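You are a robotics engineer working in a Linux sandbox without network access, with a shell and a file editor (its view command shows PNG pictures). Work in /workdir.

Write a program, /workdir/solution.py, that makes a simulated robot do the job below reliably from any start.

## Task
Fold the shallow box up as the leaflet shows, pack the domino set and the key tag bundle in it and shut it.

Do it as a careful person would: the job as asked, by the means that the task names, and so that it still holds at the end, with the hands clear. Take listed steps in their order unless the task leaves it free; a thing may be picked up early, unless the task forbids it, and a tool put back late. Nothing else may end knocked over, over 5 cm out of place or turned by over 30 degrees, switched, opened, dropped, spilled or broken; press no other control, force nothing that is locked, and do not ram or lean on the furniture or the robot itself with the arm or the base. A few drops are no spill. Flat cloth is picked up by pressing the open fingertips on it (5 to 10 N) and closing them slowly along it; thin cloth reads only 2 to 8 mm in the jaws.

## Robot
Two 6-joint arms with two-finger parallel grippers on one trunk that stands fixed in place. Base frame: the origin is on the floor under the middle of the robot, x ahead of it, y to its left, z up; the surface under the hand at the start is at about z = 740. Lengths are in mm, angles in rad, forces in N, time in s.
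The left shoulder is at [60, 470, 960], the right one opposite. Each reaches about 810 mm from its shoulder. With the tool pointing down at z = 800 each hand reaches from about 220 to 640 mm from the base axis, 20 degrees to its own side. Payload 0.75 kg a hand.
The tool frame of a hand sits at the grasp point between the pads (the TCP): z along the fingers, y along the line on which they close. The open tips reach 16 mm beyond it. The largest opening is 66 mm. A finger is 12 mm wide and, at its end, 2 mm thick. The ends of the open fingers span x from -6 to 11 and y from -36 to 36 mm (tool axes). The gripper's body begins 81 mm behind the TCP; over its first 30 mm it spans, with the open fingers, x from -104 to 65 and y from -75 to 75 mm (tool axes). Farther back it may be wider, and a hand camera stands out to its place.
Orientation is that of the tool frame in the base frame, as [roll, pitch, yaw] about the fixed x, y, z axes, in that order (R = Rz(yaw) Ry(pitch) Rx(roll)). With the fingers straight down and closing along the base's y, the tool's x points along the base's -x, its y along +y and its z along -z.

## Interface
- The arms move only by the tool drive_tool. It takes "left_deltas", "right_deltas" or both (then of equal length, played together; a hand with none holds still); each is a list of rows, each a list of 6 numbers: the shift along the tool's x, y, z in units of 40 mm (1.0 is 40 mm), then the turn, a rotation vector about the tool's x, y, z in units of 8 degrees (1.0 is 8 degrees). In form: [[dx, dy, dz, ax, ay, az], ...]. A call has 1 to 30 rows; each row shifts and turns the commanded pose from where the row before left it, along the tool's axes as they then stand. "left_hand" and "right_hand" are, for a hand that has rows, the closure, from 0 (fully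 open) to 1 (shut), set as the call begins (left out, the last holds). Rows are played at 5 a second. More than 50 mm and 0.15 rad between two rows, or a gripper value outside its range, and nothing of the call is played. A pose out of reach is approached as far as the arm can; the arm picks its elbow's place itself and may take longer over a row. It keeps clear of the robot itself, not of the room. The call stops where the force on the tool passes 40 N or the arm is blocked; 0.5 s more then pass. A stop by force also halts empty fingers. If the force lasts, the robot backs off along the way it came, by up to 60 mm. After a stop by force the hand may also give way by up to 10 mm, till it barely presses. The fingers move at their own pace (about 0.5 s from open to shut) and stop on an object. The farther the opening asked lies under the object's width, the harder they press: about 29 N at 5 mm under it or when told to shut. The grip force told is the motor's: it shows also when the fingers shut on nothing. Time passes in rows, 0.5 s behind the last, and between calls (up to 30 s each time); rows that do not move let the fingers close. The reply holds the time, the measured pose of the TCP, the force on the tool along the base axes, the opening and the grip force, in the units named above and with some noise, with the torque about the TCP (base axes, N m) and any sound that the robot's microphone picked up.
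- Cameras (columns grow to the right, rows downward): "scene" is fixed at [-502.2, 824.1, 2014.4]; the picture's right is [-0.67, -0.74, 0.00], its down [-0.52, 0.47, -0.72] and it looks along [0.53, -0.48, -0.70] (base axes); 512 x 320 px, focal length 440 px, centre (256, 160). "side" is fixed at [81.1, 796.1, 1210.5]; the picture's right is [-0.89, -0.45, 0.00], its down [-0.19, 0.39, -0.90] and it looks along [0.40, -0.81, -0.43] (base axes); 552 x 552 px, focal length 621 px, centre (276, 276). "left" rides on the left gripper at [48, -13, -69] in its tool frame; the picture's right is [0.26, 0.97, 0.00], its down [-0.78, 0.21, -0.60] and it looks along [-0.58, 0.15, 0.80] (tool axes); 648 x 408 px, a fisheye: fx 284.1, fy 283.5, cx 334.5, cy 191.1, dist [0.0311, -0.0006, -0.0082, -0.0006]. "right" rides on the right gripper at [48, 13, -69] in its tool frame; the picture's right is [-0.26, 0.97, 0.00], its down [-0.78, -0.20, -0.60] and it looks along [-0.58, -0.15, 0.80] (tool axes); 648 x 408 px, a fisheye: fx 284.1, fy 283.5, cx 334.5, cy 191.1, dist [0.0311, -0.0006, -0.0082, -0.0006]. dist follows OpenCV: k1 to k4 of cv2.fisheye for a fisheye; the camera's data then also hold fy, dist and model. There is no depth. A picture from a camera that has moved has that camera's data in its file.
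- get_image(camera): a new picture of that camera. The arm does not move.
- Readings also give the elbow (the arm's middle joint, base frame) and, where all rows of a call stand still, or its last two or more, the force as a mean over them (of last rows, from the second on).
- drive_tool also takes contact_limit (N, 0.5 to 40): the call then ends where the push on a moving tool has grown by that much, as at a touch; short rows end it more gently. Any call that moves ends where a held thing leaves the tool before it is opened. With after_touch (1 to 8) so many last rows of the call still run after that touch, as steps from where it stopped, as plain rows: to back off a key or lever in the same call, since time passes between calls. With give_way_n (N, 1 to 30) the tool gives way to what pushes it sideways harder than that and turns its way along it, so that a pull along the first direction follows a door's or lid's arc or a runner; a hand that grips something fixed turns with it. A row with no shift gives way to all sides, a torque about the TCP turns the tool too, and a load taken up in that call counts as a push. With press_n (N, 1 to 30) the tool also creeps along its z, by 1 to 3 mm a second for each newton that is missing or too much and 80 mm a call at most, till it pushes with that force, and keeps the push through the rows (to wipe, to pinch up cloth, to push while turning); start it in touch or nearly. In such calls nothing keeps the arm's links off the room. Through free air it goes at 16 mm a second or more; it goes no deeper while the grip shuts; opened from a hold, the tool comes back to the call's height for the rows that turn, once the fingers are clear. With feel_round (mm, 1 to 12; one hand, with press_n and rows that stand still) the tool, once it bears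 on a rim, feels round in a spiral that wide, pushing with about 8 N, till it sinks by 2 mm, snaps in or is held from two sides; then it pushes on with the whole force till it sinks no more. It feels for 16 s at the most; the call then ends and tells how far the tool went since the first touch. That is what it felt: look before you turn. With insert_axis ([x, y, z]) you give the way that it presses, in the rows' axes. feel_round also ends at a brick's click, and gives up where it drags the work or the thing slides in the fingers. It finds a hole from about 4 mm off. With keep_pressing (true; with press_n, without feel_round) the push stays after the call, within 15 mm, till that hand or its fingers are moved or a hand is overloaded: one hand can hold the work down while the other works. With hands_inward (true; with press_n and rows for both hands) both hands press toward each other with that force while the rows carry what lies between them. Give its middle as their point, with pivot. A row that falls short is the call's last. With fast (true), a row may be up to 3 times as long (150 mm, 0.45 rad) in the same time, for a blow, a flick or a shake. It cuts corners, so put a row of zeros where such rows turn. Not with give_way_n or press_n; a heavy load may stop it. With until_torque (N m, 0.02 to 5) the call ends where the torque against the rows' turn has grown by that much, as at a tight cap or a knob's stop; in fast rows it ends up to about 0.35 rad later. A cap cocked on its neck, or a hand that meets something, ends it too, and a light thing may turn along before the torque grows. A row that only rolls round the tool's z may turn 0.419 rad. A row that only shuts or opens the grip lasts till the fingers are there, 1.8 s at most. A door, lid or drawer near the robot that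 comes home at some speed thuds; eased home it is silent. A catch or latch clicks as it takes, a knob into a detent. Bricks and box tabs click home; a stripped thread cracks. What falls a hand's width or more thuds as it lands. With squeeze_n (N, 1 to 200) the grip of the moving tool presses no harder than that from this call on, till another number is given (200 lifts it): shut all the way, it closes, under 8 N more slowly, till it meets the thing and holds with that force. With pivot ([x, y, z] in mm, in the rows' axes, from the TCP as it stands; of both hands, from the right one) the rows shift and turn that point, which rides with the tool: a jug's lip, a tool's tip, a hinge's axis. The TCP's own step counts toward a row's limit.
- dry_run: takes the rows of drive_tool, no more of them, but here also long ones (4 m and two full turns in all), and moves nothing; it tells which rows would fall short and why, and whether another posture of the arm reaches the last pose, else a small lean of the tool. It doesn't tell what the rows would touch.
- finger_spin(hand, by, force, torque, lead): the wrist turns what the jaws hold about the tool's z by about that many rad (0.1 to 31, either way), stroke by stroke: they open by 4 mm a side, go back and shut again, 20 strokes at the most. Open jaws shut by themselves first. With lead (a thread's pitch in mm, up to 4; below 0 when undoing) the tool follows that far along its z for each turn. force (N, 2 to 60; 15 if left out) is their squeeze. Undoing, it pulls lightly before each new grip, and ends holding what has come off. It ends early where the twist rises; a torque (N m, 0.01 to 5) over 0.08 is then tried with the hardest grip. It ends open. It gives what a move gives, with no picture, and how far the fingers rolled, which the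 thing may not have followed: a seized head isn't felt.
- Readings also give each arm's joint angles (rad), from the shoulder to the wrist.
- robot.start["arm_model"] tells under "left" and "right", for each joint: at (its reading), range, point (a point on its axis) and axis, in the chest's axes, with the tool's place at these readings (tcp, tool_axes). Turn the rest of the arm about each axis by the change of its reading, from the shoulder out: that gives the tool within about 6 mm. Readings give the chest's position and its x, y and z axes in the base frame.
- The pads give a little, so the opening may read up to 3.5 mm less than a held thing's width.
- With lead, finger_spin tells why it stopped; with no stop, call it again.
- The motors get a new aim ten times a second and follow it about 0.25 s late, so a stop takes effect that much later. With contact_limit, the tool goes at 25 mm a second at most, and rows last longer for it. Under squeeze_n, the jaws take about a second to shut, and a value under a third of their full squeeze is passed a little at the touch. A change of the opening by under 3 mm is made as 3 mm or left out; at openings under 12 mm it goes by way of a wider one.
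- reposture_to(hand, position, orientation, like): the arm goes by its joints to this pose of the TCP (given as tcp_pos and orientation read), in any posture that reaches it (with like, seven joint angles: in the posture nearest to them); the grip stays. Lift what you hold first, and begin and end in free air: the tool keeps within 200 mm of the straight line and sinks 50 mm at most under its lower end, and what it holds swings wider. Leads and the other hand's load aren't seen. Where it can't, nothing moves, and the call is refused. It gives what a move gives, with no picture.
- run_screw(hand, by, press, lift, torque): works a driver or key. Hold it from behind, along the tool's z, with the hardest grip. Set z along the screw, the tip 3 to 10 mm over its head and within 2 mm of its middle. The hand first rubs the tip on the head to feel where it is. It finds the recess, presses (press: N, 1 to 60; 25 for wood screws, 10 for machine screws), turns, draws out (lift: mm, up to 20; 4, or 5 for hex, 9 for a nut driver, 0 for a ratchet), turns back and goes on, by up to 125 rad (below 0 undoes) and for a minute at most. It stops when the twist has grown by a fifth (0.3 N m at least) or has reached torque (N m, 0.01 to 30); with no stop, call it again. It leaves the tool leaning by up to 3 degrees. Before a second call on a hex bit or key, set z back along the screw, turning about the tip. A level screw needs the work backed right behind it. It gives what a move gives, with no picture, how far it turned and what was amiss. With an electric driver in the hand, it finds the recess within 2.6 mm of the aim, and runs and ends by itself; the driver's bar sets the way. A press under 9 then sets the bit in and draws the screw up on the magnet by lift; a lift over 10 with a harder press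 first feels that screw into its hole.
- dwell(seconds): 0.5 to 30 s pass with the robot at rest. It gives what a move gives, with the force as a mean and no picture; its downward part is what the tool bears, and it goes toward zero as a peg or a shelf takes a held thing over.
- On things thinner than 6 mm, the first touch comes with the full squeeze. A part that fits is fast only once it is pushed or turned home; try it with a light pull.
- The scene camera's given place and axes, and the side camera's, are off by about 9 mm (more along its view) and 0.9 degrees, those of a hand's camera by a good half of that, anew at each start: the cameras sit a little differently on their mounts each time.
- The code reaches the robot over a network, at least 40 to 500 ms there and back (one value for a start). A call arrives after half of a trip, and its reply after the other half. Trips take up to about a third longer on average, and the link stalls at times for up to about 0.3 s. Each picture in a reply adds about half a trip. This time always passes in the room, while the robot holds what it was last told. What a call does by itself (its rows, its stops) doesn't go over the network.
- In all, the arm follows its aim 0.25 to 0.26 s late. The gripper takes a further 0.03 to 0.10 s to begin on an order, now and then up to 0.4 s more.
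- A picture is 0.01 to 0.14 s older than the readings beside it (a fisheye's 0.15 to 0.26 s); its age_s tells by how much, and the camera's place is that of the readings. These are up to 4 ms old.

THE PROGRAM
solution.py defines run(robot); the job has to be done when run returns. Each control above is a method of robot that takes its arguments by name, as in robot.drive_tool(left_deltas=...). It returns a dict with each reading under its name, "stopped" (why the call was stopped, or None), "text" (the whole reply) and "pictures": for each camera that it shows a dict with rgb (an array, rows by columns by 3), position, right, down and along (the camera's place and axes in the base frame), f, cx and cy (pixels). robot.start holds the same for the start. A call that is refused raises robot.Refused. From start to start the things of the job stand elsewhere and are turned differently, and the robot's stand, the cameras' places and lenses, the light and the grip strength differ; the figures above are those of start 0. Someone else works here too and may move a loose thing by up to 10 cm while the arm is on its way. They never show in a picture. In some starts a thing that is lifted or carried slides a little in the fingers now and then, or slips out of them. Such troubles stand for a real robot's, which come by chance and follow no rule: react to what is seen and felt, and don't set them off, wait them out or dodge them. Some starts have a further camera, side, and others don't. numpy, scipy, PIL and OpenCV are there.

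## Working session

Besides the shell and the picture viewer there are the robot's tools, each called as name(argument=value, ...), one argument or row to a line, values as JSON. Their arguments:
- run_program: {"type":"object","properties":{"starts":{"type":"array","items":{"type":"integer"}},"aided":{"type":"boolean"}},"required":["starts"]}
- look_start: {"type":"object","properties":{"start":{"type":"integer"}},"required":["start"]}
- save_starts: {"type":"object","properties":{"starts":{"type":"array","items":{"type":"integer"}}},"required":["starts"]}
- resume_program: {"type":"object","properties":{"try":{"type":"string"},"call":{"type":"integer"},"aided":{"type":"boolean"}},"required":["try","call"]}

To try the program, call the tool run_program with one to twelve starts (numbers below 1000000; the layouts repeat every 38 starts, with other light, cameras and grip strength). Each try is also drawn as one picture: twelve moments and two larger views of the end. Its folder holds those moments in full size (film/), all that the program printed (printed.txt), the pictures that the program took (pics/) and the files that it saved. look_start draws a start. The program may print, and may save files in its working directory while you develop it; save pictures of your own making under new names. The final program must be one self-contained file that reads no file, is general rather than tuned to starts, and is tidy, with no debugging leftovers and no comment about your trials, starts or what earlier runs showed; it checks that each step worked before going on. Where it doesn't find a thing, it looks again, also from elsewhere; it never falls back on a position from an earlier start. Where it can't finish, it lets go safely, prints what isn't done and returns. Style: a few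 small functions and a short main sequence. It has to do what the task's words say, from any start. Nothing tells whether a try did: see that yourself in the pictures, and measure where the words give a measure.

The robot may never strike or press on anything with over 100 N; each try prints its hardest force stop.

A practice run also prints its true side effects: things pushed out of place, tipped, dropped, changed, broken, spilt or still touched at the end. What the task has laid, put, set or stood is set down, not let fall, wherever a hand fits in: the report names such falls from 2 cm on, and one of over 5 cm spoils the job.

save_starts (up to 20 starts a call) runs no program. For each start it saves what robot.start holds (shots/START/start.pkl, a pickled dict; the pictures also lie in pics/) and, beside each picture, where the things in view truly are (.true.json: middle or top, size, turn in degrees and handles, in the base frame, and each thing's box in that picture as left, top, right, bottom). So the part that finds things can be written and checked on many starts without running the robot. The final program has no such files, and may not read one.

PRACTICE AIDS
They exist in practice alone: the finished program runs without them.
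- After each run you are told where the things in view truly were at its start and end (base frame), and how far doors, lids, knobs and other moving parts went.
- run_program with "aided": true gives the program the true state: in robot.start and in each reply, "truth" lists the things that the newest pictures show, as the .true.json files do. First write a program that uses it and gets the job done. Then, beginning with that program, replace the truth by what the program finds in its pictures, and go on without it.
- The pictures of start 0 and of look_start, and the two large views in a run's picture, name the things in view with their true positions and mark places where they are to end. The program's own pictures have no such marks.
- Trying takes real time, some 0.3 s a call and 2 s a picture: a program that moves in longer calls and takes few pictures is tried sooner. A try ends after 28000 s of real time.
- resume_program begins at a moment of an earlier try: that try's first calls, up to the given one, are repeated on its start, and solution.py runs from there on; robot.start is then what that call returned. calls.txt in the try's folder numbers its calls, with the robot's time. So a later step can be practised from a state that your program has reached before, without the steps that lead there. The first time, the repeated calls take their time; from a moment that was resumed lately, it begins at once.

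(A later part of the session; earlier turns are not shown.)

```bash
cd /workdir; ls; ls src dev tools; wc -l src/*.py; cat src/core.py
```

```text
dev
pics
runs
shots
solution.py
src
start0
tools
v
dev:
cam.py
e1.py
e10.py
e11.py
e12.py
e13.py
e14.py
e15.py
e16.py
e17.py
e18.py
e19.py
e2.py
e20.py
e21.py
e22.py
e23.py
e24.py
e25.py
e26.py
e27.py
e28.py
e29.py
e3.py
e30.py
e31.py
e32.py
e33.py
e34.py
e35.py
e4.py
e5.py
e6.py
e7.py
e8.py
e9.py
kin.py
lib0.py
lib1.py
lib2.py
ops1.py

src:
core.py
dev.py
look.py
main.py
skills.py
vision.py

tools:
build.sh
calib1.py
calib2.py
calib3.py
calib4.py
colour.py
extent.py
fitbody.py
geom.py
ls_starts.py
plot.py
sheet.py
templ.py
templ2.py
tips.py
topview.py
  265 src/core.py
   68 src/dev.py
   97 src/look.py
    6 src/main.py
    1 src/skills.py
  262 src/vision.py
  699 total
"""Fold a mailer box up from its flat blank, pack two things in it and shut it.

Lengths are in mm, angles in degrees (joints in rad), forces in N. The box's frame has u across it, v towards
the lid and z up from the table. All is planned with the lid on the robot's left; where it lies on the right,
the world is mirrored and the hands swap roles.
"""
from collections import namedtuple

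import cv2
import numpy as np
from scipy.spatial.transform import Rotation

TABLE = 740.0
U, V, Z = np.eye(3)


class Failed(Exception):
    """A step did not work."""


# ---------------------------------------------------------------- geometry

def vec(*values):
    return np.array(values, float)


def turn(axis, degrees=1.0):
    return cv2.Rodrigues(np.radians(degrees) * np.asarray(axis, float))[0]


def rotvec(R):
    return Rotation.from_matrix(R).as_rotvec()


def unit(v):
    return v / np.maximum(np.linalg.norm(v, axis=-1, keepdims=True), 1e-9)


def tool(yaw=0, tilt=0, towards=0):
    """Fingers down, closing along v turned by yaw, then tilted to point towards a heading."""
    return turn(turn(Z, towards) @ -V, tilt) @ turn(Z, yaw) @ np.diag([-1.0, 1.0, -1.0])


def tip(y=0.0):
    """A fingertip in tool axes, y from the middle of the jaws."""
    return vec(2.5, y, 16)


# The point `at` of the tool goes to p with orientation R and pushes with F. None keeps the last R or at.
Way = namedtuple('Way', 'p R at F')


class Frame:
    """A place on the table."""

    def __init__(self, x=0.0, y=0.0, yaw=0.0):
        self.pose = vec(x, y, yaw)

    @property
    def axes(self):
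        return turn(Z, self.pose[2])

    def world(self, p):
        return np.asarray(p, float) @ self.axes.T + [*self.pose[:2], TABLE]

    def local(self, p):
        return (p - vec(*self.pose[:2], TABLE)) @ self.axes

    def way(self, p, R=None, at=None, F=(0, 0, 0)):
        return Way(self.world(p), None if R is None else self.axes @ R, at, self.axes @ F)


# ---------------------------------------------------------------- arms

UPPER_ARM, FOREARM, HAND, ELBOW_BEND = 305.9, 300.0, 199.8, 0.1974
LOWEST, HIGHEST = vec(-3.05, -1.81, 0.035, -3.05, -1.83, -3.05), vec(3.05, 1.22, 3.1, 3.05, 2.19, 3.05)
STIFFNESS = vec(46, 300, 280, 25, 200, 15) * 1000      # N mm per rad
FRICTION = vec(2.6, 12.8, 6.5, 3.5, 3.8, 2) / 1000     # rad that a joint trails its command
FLANGE = np.array([[0, 0, 1.0], [0, 1, 0], [-1, 0, 0]])
OPEN = 66


def spin(axis, rad):
    return cv2.Rodrigues(rad * axis)[0]


class Arm:
    """One arm. It plans in true joint angles and makes up for their offsets, sag, friction and give."""

    def __init__(self, rig, side):
        self.rig, self.side = rig, side
        self.name = 'left' if side * rig.mirror[1] > 0 else 'right'
        self.shoulder = vec(60, 470 * side, 960)
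        self.errors = np.zeros(15)      # joint offsets, the camera's shift and turn on its mount, the shoulder's shift
        start, M = rig.robot.start, rig.mirror
        R, camera = Rotation.from_euler('xyz', start[self.name + '_orientation']).as_matrix(), start['pictures'][self.name]
        self.mount = (M * ((np.array(camera['position']) - start[self.name + '_tcp_pos']) @ R),
                      M[:, None] * (R.T @ np.array([camera['right'], camera['down'], camera['along']]).T))
        self.at = tip()
        self.resync()

    def chain(self, q):
        """The tool's position and orientation, and a point on each joint's axis with its direction."""
        s, R = -self.side, spin(Z, -self.side * q[0])
        elbow = self.shoulder + R @ spin(V, q[1] + ELBOW_BEND) @ Z * UPPER_ARM
        fore = R @ spin(V, q[1] + q[2] - np.pi / 2) @ spin(U, s * q[3])
        wrist, hand = elbow + fore[:, 0] * FOREARM, fore @ spin(V, q[4]) @ spin(U, s * q[5])
        axes = [s * Z, R[:, 1], R[:, 1], s * fore[:, 0], fore[:, 1], s * hand[:, 0]]
        points = [self.shoulder, self.shoulder, elbow, wrist, wrist, wrist]
        return wrist + hand[:, 0] * HAND, hand @ FLANGE, np.array(points), np.array(axes)

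    def solve(self, p, R):
        """The joint angles for a tool pose, or None."""
        s, w = -self.side, p - R[:, 2] * HAND - self.shoulder - self.errors[12:]
        d = np.linalg.norm(w)
        if not 150 < d < UPPER_ARM + FOREARM - 2:
            return None
        q0 = s * np.arctan2(w[1], w[0])
        q1 = np.arccos(w[2] / d) - np.arccos((UPPER_ARM ** 2 + d * d - FOREARM ** 2) / (2 * UPPER_ARM * d)) - ELBOW_BEND
        q2 = np.arccos((d * d - UPPER_ARM ** 2 - FOREARM ** 2) / (2 * UPPER_ARM * FOREARM)) + ELBOW_BEND
        M = (spin(Z, s * q0) @ spin(V, q1 + q2 - np.pi / 2)).T @ R @ FLANGE.T
        q = vec(q0, q1, q2, s * np.arctan2(M[1, 0], -M[2, 0]), np.arccos(np.clip(M[0, 0], -1, 1)),
                s * np.arctan2(M[0, 1], M[0, 2]))
        return q if np.all((LOWEST < q - self.offsets) & (q - self.offsets < HIGHEST)) else None

    def sag(self, q):
        """What the command must exceed the joint angles by to carry the arm's weight."""
        _, R, points, axes = self.chain(q)
        masses = [(0.75, points[3] + R[:, 2] * 90), (0.7, points[2:4].mean(0)), (0.8, points[1:3].mean(0))]
        shoulder, elbow = (sum(m * np.cross(p - points[j], Z) @ axes[j] for m, p in masses[:4 - j]) for j in (1, 2))
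        return vec(0, 31.4 * shoulder, 21.6 * elbow, 0, 0, 0) / 1e6

    @property
    def offsets(self):
        return np.radians(self.errors[:6])

    @property
    def joints(self):
        return np.delete(self.rig.reading[self.name + '_joint angles'], 2)

    @property
    def width(self):
        return self.rig.reading[self.name + '_width']

    @property
    def force(self):
        return self.rig.mirror * self.rig.reading[self.name + '_force']

    @property
    def torque(self):
        return -1000 * self.rig.mirror * self.rig.reading[self.name + '_ft_torque']

    def where(self, at=None):
        p, R = self.chain(self.joints + self.offsets)[:2]
        return p + R @ (self.at if at is None else at) + self.errors[12:]

    def camera(self, joints):
        p, R = self.chain(joints + self.offsets)[:2]
        return p + R @ (self.mount[0] + self.errors[6:9]) + self.errors[12:], R @ turn(self.errors[9:12]) @ self.mount[1]

    def resync(self, q=None):
        """Plan on from the joint angles q, else from where the arm stands."""
        self.aim = self.joints + self.offsets if q is None else q
        p, R = self.chain(self.aim)[:2]
        self.goal, self.push, self.slack = (p + self.errors[12:], R), np.zeros(3), np.zeros(6)
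        self.sent = self.chain(self.aim - self.offsets + self.sag(self.aim))[:2]

    def reaches(self, way):
        p = way.p - way.R @ way.at
        return all(self.solve(p + margin * unit(p - self.shoulder), way.R) is not None for margin in (0, 12))

    def jump(self, way):
        """Go through free air by the joints."""
        q, M = self.solve(way.p - way.R @ way.at, way.R), self.rig.mirror
        if q is None:
            raise Failed(f'the {self.name} hand cannot reach {way.p.round()}')
        self.at = way.at
        self.resync(q)
        angles = Rotation.from_matrix(M[:, None] * self.sent[1] * M).as_euler('xyz')
        stop = self.rig.call('reposture_to', hand=self.name, position=(M * self.sent[0]).tolist(),
                             orientation=angles.tolist(), like=np.insert(q - self.offsets, 2, 0).tolist())
        if stop:
            raise Failed(stop)

    def command(self, point, R, push):
        """The pose to send so that the tool's point comes there and pushes that hard."""
        q = self.solve(point - R @ self.at, R)
        if q is None or abs(q - self.aim).max() > 0.8:
            self.resync()
            raise Failed(f'the {self.name} hand cannot reach {point.round()}')
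        _, _, points, axes = self.chain(q)
        aim = q + np.cross(axes, point - points) @ push / STIFFNESS
        self.slack, self.aim = np.clip(self.slack + (aim - self.aim) / 0.002, -1, 1), aim
        return self.chain(aim - self.offsets + self.sag(q) + self.slack * FRICTION)[:2]

    def go(self, *ways, grip=None, squeeze=None, step=30, swing=6, hold=0):
        """Go straight from way to way, by at most step mm and swing degrees a row, then rest for hold rows."""
        poses = []
        for way in ways:
            (p, R), self.at = self.goal, self.at if way.at is None else way.at
            start, twist = p + R @ self.at, np.zeros(3) if way.R is None else rotvec(R.T @ way.R)
            n = int(max(np.linalg.norm(way.p - start) / step, np.degrees(np.linalg.norm(twist)) / swing) * 0.999) + 1
            poses += [self.command(start + f * (way.p - start), R @ spin(twist, f), self.push + f * (way.F - self.push))
                      for f in np.arange(1, n + 1) / n]
            R = R @ spin(twist, 1)
            self.goal, self.push = (way.p - R @ self.at, R), way.F
        options = {} if grip is None else {self.name + '_hand': float(np.clip(1 - grip / OPEN, 0, 1))}
        if squeeze:
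            options['squeeze_n'] = squeeze
        poses = poses or [self.sent]
        self.play(poses + poses[-1:] * hold, options)

    def play(self, poses, options):
        """Send poses as rows. Card that slips off the fingers stops a call; then both arms take up their aims again."""
        while poses:
            rows, done, M = [], [], self.rig.mirror
            for (p0, R0), (p1, R1) in zip([self.sent] + poses, poses):
                shift, twist = (p1 - p0) @ R0, rotvec(R0.T @ R1)
                n = int(max(np.linalg.norm(shift) / 48, np.linalg.norm(twist) / 0.145)) + 1
                if len(rows) + n > 30:
                    break
                rows += [[*M * (shift @ spin(twist, i / n)) / 40 / n, *-M * np.degrees(twist) / 8 / n] for i in range(n)]
                done.append(len(rows))
            stop = self.rig.call('drive_tool', **{self.name + '_deltas': np.array(rows).tolist()}, **options)
            if not stop:
                self.sent, poses = poses[len(done) - 1], poses[len(done):]
                continue
            if 'left the tool' not in stop:
                raise Failed(stop)
            other = self.rig.front if self is self.rig.back else self.rig.back
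            aim, poses = other.sent, poses[np.searchsorted(done, int(stop.split()[3])):]
            for arm in (self, other):
                arm.sent = arm.chain(arm.joints + arm.sag(arm.aim))[:2]
            other.play([aim], {})

    def rise(self, height, **options):
        """Ease off and go straight up to a height over the table."""
        p = self.goal[0] + self.goal[1] @ self.at
        self.go(*(Way(vec(*p[:2], z), None, None, np.zeros(3)) for z in (p[2], max(p[2], TABLE + height))), **options)


class Rig:
    """The robot, seen as it is or in a mirror. One arm works at the box's front and one at its back."""

    def __init__(self, robot):
        self.robot, self.reading, self.clicks = robot, robot.start, 0
        self.edge, self.views = 380, []      # x of the table's front edge, and the pictures that map the table
        self.face(1)

    def face(self, sign):
        self.mirror = vec(1, sign, 1)
        self.front, self.back = self.arms = Arm(self, -1), Arm(self, 1)

    def call(self, control, **arguments):
        try:
            self.reading = getattr(self.robot, control)(**arguments)
        except self.robot.Refused as refusal:
            return f'refused: {refusal}'
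        self.clicks += sum(line.count('click') for line in self.reading['text'].split('\n') if line.startswith('heard'))
        return self.reading['stopped']

    def wait(self, seconds):
        self.call('dwell', seconds=seconds)
```

```bash
cd /workdir; cat src/vision.py
```

```text
# ---------------------------------------------------------------- the box

CARD = 3.0
THINGS = {'domino set': (110, 45, 26), 'key tag bundle': (100, 40, 25)}
Panel = namedtuple('Panel', 'parent crease outward corners')


def blank():
    """The panels of the flat blank, parents first. Paired ones carry the sign of their u."""
    def whole(*half):
        return [*half, *((-u, v) for u, v in reversed(half))]
    panels = {
        'base': Panel(None, (0, 0), V, whole((76.5, -81.6), (76.5, 81.6))),
        'front': Panel('base', (0, -81.6), -V, whole((77.7, -131.5), (77.7, -81.6))),
        'top': Panel('front', (0, -131.5), -V, whole((73.7, -138.4), (73.7, -131.5))),
        'inner': Panel('top', (0, -138.4), -V, whole((25, -185.5), (28, -188.7), (55, -188.7), (58, -185.5),
                                                     (70.5, -185.5), (73.5, -138.4))),
        'back': Panel('base', (0, 81.6), V, whole((75.5, 81.6), (75.5, 131.8))),
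        'lid': Panel('back', (0, 131.8), V, whole((72, 131.8), (72, 284.6))),
        'flap': Panel('lid', (0, 284.6), V, whole((67.5, 284.6), (54, 325)))}
    for s in (1, -1):
        def half(*corners):
            return [(s * u, v) for u, v in corners][::s]
        panels['side', s] = Panel('base', (76.5 * s, 0), s * U, half(
            (76.5, -78.2), (126.3, -78.2), (126.3, 78.2), (76.5, 78.2)))
        panels['front ear', s] = Panel(('side', s), (0, -78.2), -V, half(
            (79, -137.3), (114, -137.3), (124.5, -117), (124.5, -78.2), (79, -78.2)))
        panels['back ear', s] = Panel(('side', s), (0, 78.2), V, half(
            (79, 78.2), (124.5, 78.2), (124.5, 116), (115, 135.6), (79, 135.6)))
        panels['wing', s] = Panel('lid', (72 * s, 0), s * U, half(
            (72, 138.5), (80, 141), (88, 146), (94, 152), (104, 167), (113.3, 183), (113.3, 261), (72, 277)))
    return panels


def rim(corners):
    """Points along an outline on the card's two faces, and the outward direction at each."""
    points, normals = [], []
    for a, b in zip(np.array(corners, float), np.roll(corners, -1, 0)):
        length = np.linalg.norm(b - a)
        for d in np.arange(2.5, length - 2, 4):
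            points.append([[*a + (b - a) * d / length, z] for z in (0, CARD)])
            normals.append([(b - a)[1] / length, (a - b)[0] / length, 0])
    return np.array(points), np.array(normals)


PANELS = blank()
RIMS = {name: rim(panel.corners) for name, panel in PANELS.items()}


class Box(Frame):
    """Where the box lies and how far each of its creases is folded."""

    def __init__(self, *pose):
        super().__init__(*pose)
        self.angles = dict.fromkeys(PANELS, 0.0)

    def placements(self):
        placed = {None: (self.axes, self.world(np.zeros(3)))}
        for name, panel in PANELS.items():
            (R, t), crease = placed[panel.parent], vec(*panel.crease, CARD / 2)
            fold = R @ turn((panel.outward[1], -panel.outward[0], 0), self.angles[name])
            placed[name] = fold, t + (R - fold) @ crease
        return [(name, *placed[name]) for name in PANELS]

    def edges(self):
        """Points on the panels' edges, with the directions outward and along the edge."""
        parts = [(RIMS[name][0] @ R.T + t, RIMS[name][1] @ R.T, np.cross(Z, RIMS[name][1]) @ R.T)
                 for name, R, t in self.placements()]
        return [np.concatenate(part) for part in zip(*parts)]

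    def silhouette(self, eye, grid):
        """The part of the table that the box hides from an eye."""
        mask = np.zeros(grid.shape, np.uint8)
        for name, R, t in self.placements():
            corners = np.array([(u, v, z) for u, v in PANELS[name].corners for z in (0, CARD)]) @ R.T + t
            cv2.fillConvexPoly(mask, cv2.convexHull(np.int32(grid.pixels(corners, eye) * 16)), 1, shift=4)
        return mask


# ---------------------------------------------------------------- seeing

class Grid:
    """A map of the table: rows along x, columns along y."""

    def __init__(self, centre, half, cell):
        self.corner, self.cell = np.subtract(centre[:2], half), cell
        self.shape = tuple(int(2 * h / cell) + 1 for h in half)

    def points(self, height=0):
        xy = np.moveaxis(np.indices(self.shape), 0, -1) * self.cell + self.corner
        return np.dstack([xy, np.full(self.shape, TABLE + height)])

    def pixels(self, points, eye):
        """Column and row of the places that lie behind the points, seen from the eye."""
        scale = (eye[2] - TABLE) / np.maximum(eye[2] - points[..., 2:], 10)
        return ((eye[:2] + (points[..., :2] - eye[:2]) * scale - self.corner) / self.cell)[..., ::-1]


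ROOM = Grid((500, 0), (340, 700), 4)


class View:
    """A hand camera's picture. Its pixels are sorted by their colour relative to the blue table's."""

    def __init__(self, arm, joints, picture):
        self.arm, self.joints, self.lens = arm, joints, picture
        rgb = cv2.GaussianBlur(picture['rgb'].astype(np.float32), (0, 0), 0.8) + 4
        log = np.log(rgb)
        colour = np.dstack([log[..., 0] - log[..., 1], log[..., 1] - log[..., 2], log.max(2)])
        blue = (log[..., 2] - log[..., 0] > 0.2) & (rgb.max(2) > 70)
        if blue.sum() < 2000:
            raise Failed('the table is not in view')
        red, yellow, light = np.moveaxis(colour - np.median(colour[blue], 0), 2, 0)
        self.table = (red + yellow < 0.3) & (light > -0.9)
        self.card = (red + yellow > 0.74) & (red < 0.8) & (light > -1.0)
        self.colours = {'domino set': (yellow > 0.57) & (red < 0.6) & (light > -0.6),
                        'key tag bundle': (red > 0.9) & (light > -0.8)}
        self.warmth = rgb[..., 0] - rgb[..., 2]

    @classmethod
    def take(cls, arm):
        arm.rig.wait(0.5)
        return cls(arm, arm.joints, arm.rig.robot.get_image(camera=arm.name)['pictures'][arm.name])

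    @property
    def camera(self):
        return self.arm.camera(self.joints)

    def sample(self, image, points, camera=None):
        """What an image of this view holds at an array of points in the room."""
        (eye, axes), lens = camera or self.camera, self.lens
        x, y, z = np.moveaxis((points - eye) @ axes, -1, 0)
        r = np.hypot(x, y) + 1e-9
        angle = np.minimum(np.arctan2(r, z), 1.4)
        scale = angle * np.polyval([*lens['dist'][::-1], 1], angle ** 2) / r
        return cv2.remap(np.float32(image), np.float32(lens['f'] * x * scale + lens['cx']),
                         np.float32(lens['fy'] * y * scale + lens['cy']), cv2.INTER_LINEAR)

    def table_outline(self, grid):
        solid = cv2.erode(np.uint8(self.sample(self.table, grid.points()) > 0.9), np.ones((3, 3)), iterations=2)
        return cv2.fillConvexPoly(solid, cv2.convexHull(cv2.findNonZero(solid)), 1) if solid.any() else solid

    def evidence(self, grid):
        """A map with 1 where card shows within the table's outline, -1 where the table shows, else 0."""
        table, card = (self.sample(image, grid.points()) for image in (self.table, self.card))
        return card * self.table_outline(grid) - table

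    def search(self, box, yaws):
        """Put the box where its silhouette agrees best with the picture."""
        evidence, found = cv2.copyMakeBorder(self.evidence(ROOM), 85, 85, 85, 85, cv2.BORDER_CONSTANT), []
        for box.pose[2] in yaws:
            shape = box.silhouette(self.camera[0], Grid(box.pose, (340, 340), ROOM.cell))
            _, score, _, at = cv2.minMaxLoc(cv2.matchTemplate(evidence, np.float32(shape), cv2.TM_CCORR))
            found.append((score, *ROOM.corner + vec(*at[::-1]) * ROOM.cell, box.pose[2]))
        box.pose = vec(*max(found)[1:])

    def scan(self, box, name):
        """Set a crease to the angle that agrees best with the picture, else leave it as expected."""
        grid, expected, scores = Grid(box.pose, (260, 380), 2), box.angles[name], {}
        evidence = self.evidence(grid)
        for box.angles[name] in (expected, *range(-45 if 'ear' in name[0] else 0, 140, 5)):
            angle = box.angles[name]
            scores[angle] = (box.silhouette(self.camera[0], grid) * evidence).sum() - 0.6 * abs(angle - expected)
        box.angles[name] = max(scores, key=scores.get)

    def fit(self, box, changed):
        """Fit the box's place and angles to its outline. Tells whether they agree."""
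        names = [name for name in PANELS if name in changed or box.angles[name]]

        def residuals(x):
            box.pose = x[:3]
            box.angles.update(zip(names, x[3:]))
            return misses(box.edges()[0][index], planes, camera)
        x = prior = np.r_[box.pose, [box.angles[name] for name in names]]
        camera, spread = self.camera, np.r_[30, 30, 10, [12 if name in changed else 1.5 for name in names]]
        for reach in (14, 8, 4, 3):
            index, planes, share = self.match(box, reach)
            x = robust_fit(residuals, x, spread, reach / 4, prior)
            residuals(x)
        return share > 0.75 and len(planes) > 50

    def find(self, name, floor=0):
        """The place of a thing to be packed, its u along its length, or None."""
        (length, width, height), grid = THINGS[name], Grid((500, 0), (280, 680), 2)
        levels = (height,) if name == 'key tag bundle' else (2, height)
        mask = np.all([self.sample(self.colours[name], grid.points(floor + z)) > 0.5 for z in levels], 0)
        mask = cv2.morphologyEx(np.uint8(mask), cv2.MORPH_CLOSE, np.ones((5, 5))) * self.table_outline(grid)
        mask = cv2.morphologyEx(mask, cv2.MORPH_OPEN, np.ones((7, 7)))
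        points = grid.points()[..., :2]
        middle = points.reshape(-1, 2)[cv2.GaussianBlur(np.float32(mask), (0, 0), 15).argmax()]
        points = points[(mask > 0) & (np.linalg.norm(points - middle, axis=2) < 90)]
        if len(points) < 200:
            return None
        centre, sides, yaw = cv2.minAreaRect(np.float32(points))
        if abs(max(sides) - length) < 14 and abs(min(sides) - width) < 12:
            return Frame(*centre, (yaw + 90 * (sides[0] > sides[1])) % 180 - 90)

    def match(self, box, reach, camera=None):
        """Find the box's outline against the table, up to reach mm from where it should be.

        Gives the edge points found, the plane of sight that each lies in (camera axes) and the share found."""
        eye, axes = camera or self.camera
        points, outward, along = box.edges()
        normals = unit(np.cross(points[:, 0] - eye, along))
        normals *= np.sign((normals * outward).sum(1, keepdims=True))
        face = ((points[:, 1] - points[:, 0]) * normals).sum(1) > 0
        points, grid = points[np.arange(len(face)), face * 1], Grid(box.pose, (400, 400), 1)
        column, row = np.clip(np.rint(grid.pixels(points + 3 * normals, eye)), 0, 800).astype(int).T
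        index = np.flatnonzero(box.silhouette(eye, grid)[row, column] == 0)
        steps = np.arange(-reach - 3, reach + 3.1, 0.5)
        lines = points[index, None] + normals[index, None] * steps[:, None]
        card, table, warmth = (self.sample(image, lines, (eye, axes)) for image in (self.card, self.table, self.warmth))
        drop = (warmth[:, 4:-8] - warmth[:, 8:-4]) * (card[:, :-12] > 0.5) * (table[:, 12:] > 0.5)
        seen, wrong = drop.max(1) > 4, (table.min(1) > 0.5) | (card.min(1) > 0.5) & (lines[:, -1, 0] > self.arm.rig.edge)
        rays = lines[np.arange(len(index)), drop.argmax(1) + 6] - eye
        planes = unit(np.cross(rays, along[index])) * 200 / np.linalg.norm(rays, axis=1, keepdims=True)
        return (index[seen], face[index][seen] * 1), planes[seen] @ axes, seen.sum() / max((seen | wrong).sum(), 1)


def misses(points, planes, camera):
    """How far points lie off their planes of sight, as if seen from 200 mm."""
    return ((points - camera[0]) @ camera[1] * planes).sum(1)


def robust_fit(residuals, x, spread, scale, prior=None):
    """Gauss-Newton with Cauchy weights; x is drawn towards the prior by its spread."""
    prior = x if prior is None else prior
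    for _ in range(4):
        r = residuals(x)
        J = np.array([residuals(x + d) - r for d in np.eye(len(x)) * 0.01]).T * 100
        weighted = J.T * 0.1 / (1 + (r / scale) ** 2)
        x = x - np.linalg.solve(weighted @ J + np.diag(spread ** -2.0), weighted @ r + (x - prior) / spread ** 2)
    return x


def align(view, box):
    """Match the flat blank in a view whose camera is not calibrated yet."""
    box, x = Box(*box.pose), np.zeros(6)
    view.search(box, box.pose[2] + np.arange(-12, 13, 3))
    points, (eye, axes) = box.edges()[0], view.camera

    def camera(x):
        return eye + x[:3], turn(x[3:]) @ axes
    for reach in (20, 12, 8, 5, 3, 3):
        index, planes, share = view.match(box, reach, camera(x))
        x = robust_fit(lambda x: misses(points[index], planes, camera(x)), x, vec(30, 30, 10, 5, 5, 5), reach / 4, 0 * x)
    return (view, index, planes) if share > 0.8 and len(planes) > 80 else None


def calibrate(rig, box, matches):
    """Fit both arms' errors and the blank's place to all matches. Gives each view's typical miss."""
    def residuals(x):
        box.pose, rig.front.errors, rig.back.errors = x[:3], x[3:18], x[18:]
        points = box.edges()[0]
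        return [misses(points[index], planes, view.camera) for view, index, planes in matches]
    x = prior = np.r_[box.pose, np.zeros(30)]
    spread = np.r_[50, 50, 10, ([1, 1, 1, 2, 2, 3] + [4] * 3 + [0.5] * 3 + [1.5] * 3) * 2]
    for scale in (20, 5, 1.5):
        x = robust_fit(lambda x: np.concatenate(residuals(x)), x, spread, scale, prior)
    return np.array([np.median(abs(r)) for r in residuals(x)])
```

```bash
cd /workdir; cat src/look.py src/main.py src/dev.py tools/build.sh
```

```text
# ---------------------------------------------------------------- finding things

WORLD = Frame()


def rest(arm):
    """Take a hand out of the way, high over its own end of the table."""
    arm.rise(120)
    arm.jump(WORLD.way((310, 400 * arm.side, 250), tool(), tip()))


def vantage(arm, target, R, distance):
    """The hand's place from which its camera sees a point clear of the fingers."""
    return Way(target - R @ (distance * vec(-0.3, 0.1 * arm.side, 0.95)), R, arm.mount[0], np.zeros(3))


def look_from(arm, way):
    arm.jump(way)
    return View.take(arm)


def find_blank(rig):
    """Find the blank roughly, and mirror the world if its lid lies on the right."""
    for arm in rig.arms:
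        arm.go(grip=0, squeeze=200)
        rest(arm)
    for side, y in ((0, -40), (1, 40), (0, -200), (1, 200)):
        arm, box = rig.arms[side], Box()
        view = look_from(arm, WORLD.way((290, y, 290), tool(), tip()))
        rest(arm)
        view.search(box, range(-180, 180, 5))
        if align(view, box):
            if abs(box.pose[2]) > 90:
                rig.face(-rig.mirror[1])
                box.pose = vec(box.pose[0], -box.pose[1], (-box.pose[2]) % 360 - 180)
            return box
    raise Failed('the blank was not found')


def survey(rig):
    """Calibrate both arms and their cameras on the flat blank, and map the table."""
    postures = ((0, 0, 0), (0, 35, -90), (-80, 0, 0), (-80, 35, 90), (0, 35, 90), (40, 40, 20), (90, 35, 0),
                (90, 0, 0), (90, 25, 180), (165, 20, 0))
    for distance in (250, 280, 230):
        box, matches, rig.views = find_blank(rig), [], []
        for arm in rig.arms:
            s, target = -arm.side, vec(410, 120 * arm.side + box.world((0, 70, 0))[1] / 2, TABLE)
            ways = [vantage(arm, target, tool(s * yaw, tilt, s * towards), distance) for yaw, tilt, towards in postures]
            views = [look_from(arm, way) for way in ways if arm.reaches(way)]
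            matches += filter(None, (align(view, box) for view in views))
            rest(arm)
            rig.views += [*views, View.take(arm)]
        if all(sum(view.arm is arm for view, _, _ in matches) >= 6 for arm in rig.arms):
            if calibrate(rig, box, matches).max() < 1.5:
                rig.edge = ROOM.points()[(table_map(rig).sum(1) > 60).argmax(), 0, 0]
                for arm in rig.arms:
                    arm.resync()
                return box
    raise Failed('the cameras could not be calibrated on the blank')


def table_map(rig):
    return np.any([view.sample(view.table, ROOM.points()) > 0.9 for view in rig.views], 0)


def locate(arm, box, expect={}):
    """Measure where the box lies and how far the creases in `expect` have been folded."""
    arm.rise(110)
    pose, angles = box.pose, {**box.angles, **expect}
    v = -50 if arm is arm.rig.front else 235
    for u, shift, z in ((-60, 0, 140), (-70, 40, 220), (-30, -30, 180)):
        view = look_from(arm, WORLD.way(vec(*box.world((u, v + shift * arm.side, 0))[:2], z), tool(), tip()))
        for moved in (False, True):
            box.pose, box.angles = pose.copy(), dict(angles)
            if moved:
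                view.search(box, pose[2] + np.arange(-40, 41, 4))
            for name in expect:
                view.scan(box, name)
            if view.fit(box, expect):
                return
    box.pose, box.angles = pose, angles
    raise Failed('the box was not found as expected')


def find_thing(arm, name, near=None):
    """Look for a thing where it was last seen, then all over this arm's half of the table."""
    spots = [(430, 380), (560, 330), (430, 150), (600, 480)]
    for x, y in ([near.pose[:2] * (1, arm.side)] if near else []) + spots:
        target = vec(x, y * arm.side, TABLE)
        ways = (vantage(arm, target, tool(0, tilt), 300) for tilt in (0, 15, 30))
        way = next(filter(arm.reaches, ways), None)
        place = way and look_from(arm, way).find(name)
        if place:
            return place
    raise Failed(f'the {name} was not found')


def probe(rig, box):
    for name in THINGS:
        arm = rig.arms[int((name == 'domino set') == (rig.mirror[1] < 0))]
        p = find_thing(arm, name); t = [t for t in STATE['spy'].truth if t['name'] == name]
        print(name, p.pose, t and (t[0]['centre'], t[0]['yaw'])); rest(arm)
STEPS = [probe]


# ================================================================ DEV HARNESS (not in the final program)
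import os, pickle, time, traceback
np.set_printoptions(suppress=True, linewidth=220, formatter={'float': lambda v: f'{v:.1f}'.rstrip('0').rstrip('.')})
I = lambda v: str(np.round(v).astype(int).tolist()).replace(' ', '')
AB = lambda n: ''.join(w[0] for w in n.split()[2:]).upper() if n != 'shallow box lid' else 'lid'
class Spy:
    def __init__(s, robot): s.r = robot; s.start = robot.start; s.Refused = robot.Refused; s.log = []; s.n = 0; s.truth = robot.start.get('truth'); s.rig = None
    def __getattr__(s, name):
        def f(**k):
            s.n += 1
            try: r = getattr(s.r, name)(**k)
            except s.r.Refused as e: print(s.n, 'REFUSED', name, str(e)[:150]); s.n -= 1; raise
            e = dict(n=s.n, f=name, r={a: b for a, b in r.items() if a not in ('arm_model', 'pictures')})
            if name == 'get_image':
                e['pic'] = r['pictures'][k['camera']]; e['cam'] = k['camera']; s.truth = r.get('truth')
            else:
                if r['stopped']: print(s.n, 'STOP', r['stopped'][:100])
                if 'out of reach' in r['text']: print(s.n, 'SHORT', r['text'][-200:])
                for l in r['text'].split('\n'):
                    if l.startswith('heard'): print(s.n, l)
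            if s.rig: e['arms'] = {a.name: dict(goal=a.goal, at=a.at, push=a.push, errors=a.errors, side=a.side) for a in s.rig.arms}
            if STATE.get('box'): e['box'] = (STATE['box'].pose.copy(), dict(STATE['box'].angles))
            s.log.append(e); return r
        return f
STATE = {}
def truth_text():
    spy = STATE['spy']; T = spy.truth
    if not T: return ''
    m = spy.rig.mirror[1]; b = [t for t in T if t['name'] == 'shallow box']; out = ''
    if b and STATE.get('box'):
        p = vec(b[0]['centre'][0], b[0]['centre'][1] * m, b[0]['yaw'] if m > 0 else 180 - b[0]['yaw']); d = STATE['box'].pose - p; d[2] = (d[2] + 180) % 360 - 180
        out = f"d{d - STATE.setdefault('bias', d)}"
    return out + ' ' + ' '.join(f"{AB(t['name'])}{round(t['now'])}" for t in sorted(T, key=lambda t: AB(t['name'])) if abs(t.get('now', 0)) > 1.5)
def dbg(tag, *arms, cam=None):
    spy = STATE.get('spy')
    if not spy: return
    spy.get_image(camera=cam or ('side' if 'side' in spy.start0['pictures'] else 'scene')); spy.log[-1]['tag'] = tag; box = STATE['box']
    print(spy.n, tag, *[f"{a.name[0]}{I(box.local(a.where()))} e{I(box.local(a.where()) - box.local(a.goal[0] + a.goal[1] @ a.at))} F{I(a.force @ box.axes)} w{a.width:.0f}" for a in arms], truth_text())
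SN = lambda n: n if isinstance(n, str) else ''.join(w[0] for w in n[0].split()) + '+-'[n[1] < 0]
_locate, _calibrate = locate, calibrate
def locate(arm, box, expect={}, **k):
    STATE['box'] = box
    try: _locate(arm, box, expect, **k)
    finally:
        if 'spy' in STATE: print(STATE['spy'].n, 'at', box.pose, *[f'{SN(n)}={box.angles[n]:.0f}' for n in expect], '|', truth_text())
def calibrate(rig, box, matches):
    e = _calibrate(rig, box, matches); STATE['box'] = box
    print('cal', len(matches), 'of', len(rig.views) - 2, 'miss', round(np.median(e), 2), round(e.max(), 2), box.pose, rig.front.errors[:6], rig.back.errors[:6]); return e
def run(robot):
    spy = STATE['spy'] = Spy(robot); spy.start0 = robot.start; first, box = 0, None
    if DEV.get('resume'):
        d, n = DEV['resume']; first, rig, box, STATE['bias'], spy.start0 = pickle.load(open(f'/workdir/runs/{d}/state{n}.pkl', 'rb')); rig.robot = spy; spy.n = n; spy.start = spy.start0; STATE['box'] = box
    else: rig = Rig(spy)
    spy.rig = rig; t0 = time.time()
    try:
        if box is None: box = survey(rig); print('edge', rig.edge, 'flip', rig.mirror[1]); truth_text()
        for i, step in list(enumerate(STEPS))[first:]:
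            rig.robot = None; views = rig.views
            if i > 0: rig.views = []
            pickle.dump((i, rig, box, STATE.get('bias', 0), spy.start0), open(f'state{spy.n}.pkl', 'wb')); rig.robot = spy; rig.views = views
            if step.__name__ == DEV.get('stop'): break
            print('==', step.__name__, spy.n); step(rig, box)
        else: print('ALL DONE')
    except Failed as e: print('FAILED', spy.n, e); dbg('failed', *rig.arms) if STATE.get('box') else 0
    except Exception: print(traceback.format_exc()[-700:])
    finally: pickle.dump(dict(log=spy.log, start=spy.start0, mirror=rig.mirror), open('log.pkl', 'wb')); print('real', round(time.time() - t0))
#!/bin/bash
# tools/build.sh            -> final program;  tools/build.sh "dict(...)" -> with harness
cd /workdir
if [ -z "$1" ]; then cat src/core.py src/vision.py src/look.py src/skills.py src/main.py | grep -v '^ *dbg(' > solution.py
else (cat src/core.py src/vision.py src/look.py src/skills.py src/main.py; echo "DEV = $1"; cat src/dev.py) > solution.py; fi
python -c "import ast;ast.parse(open('solution.py').read())"
```

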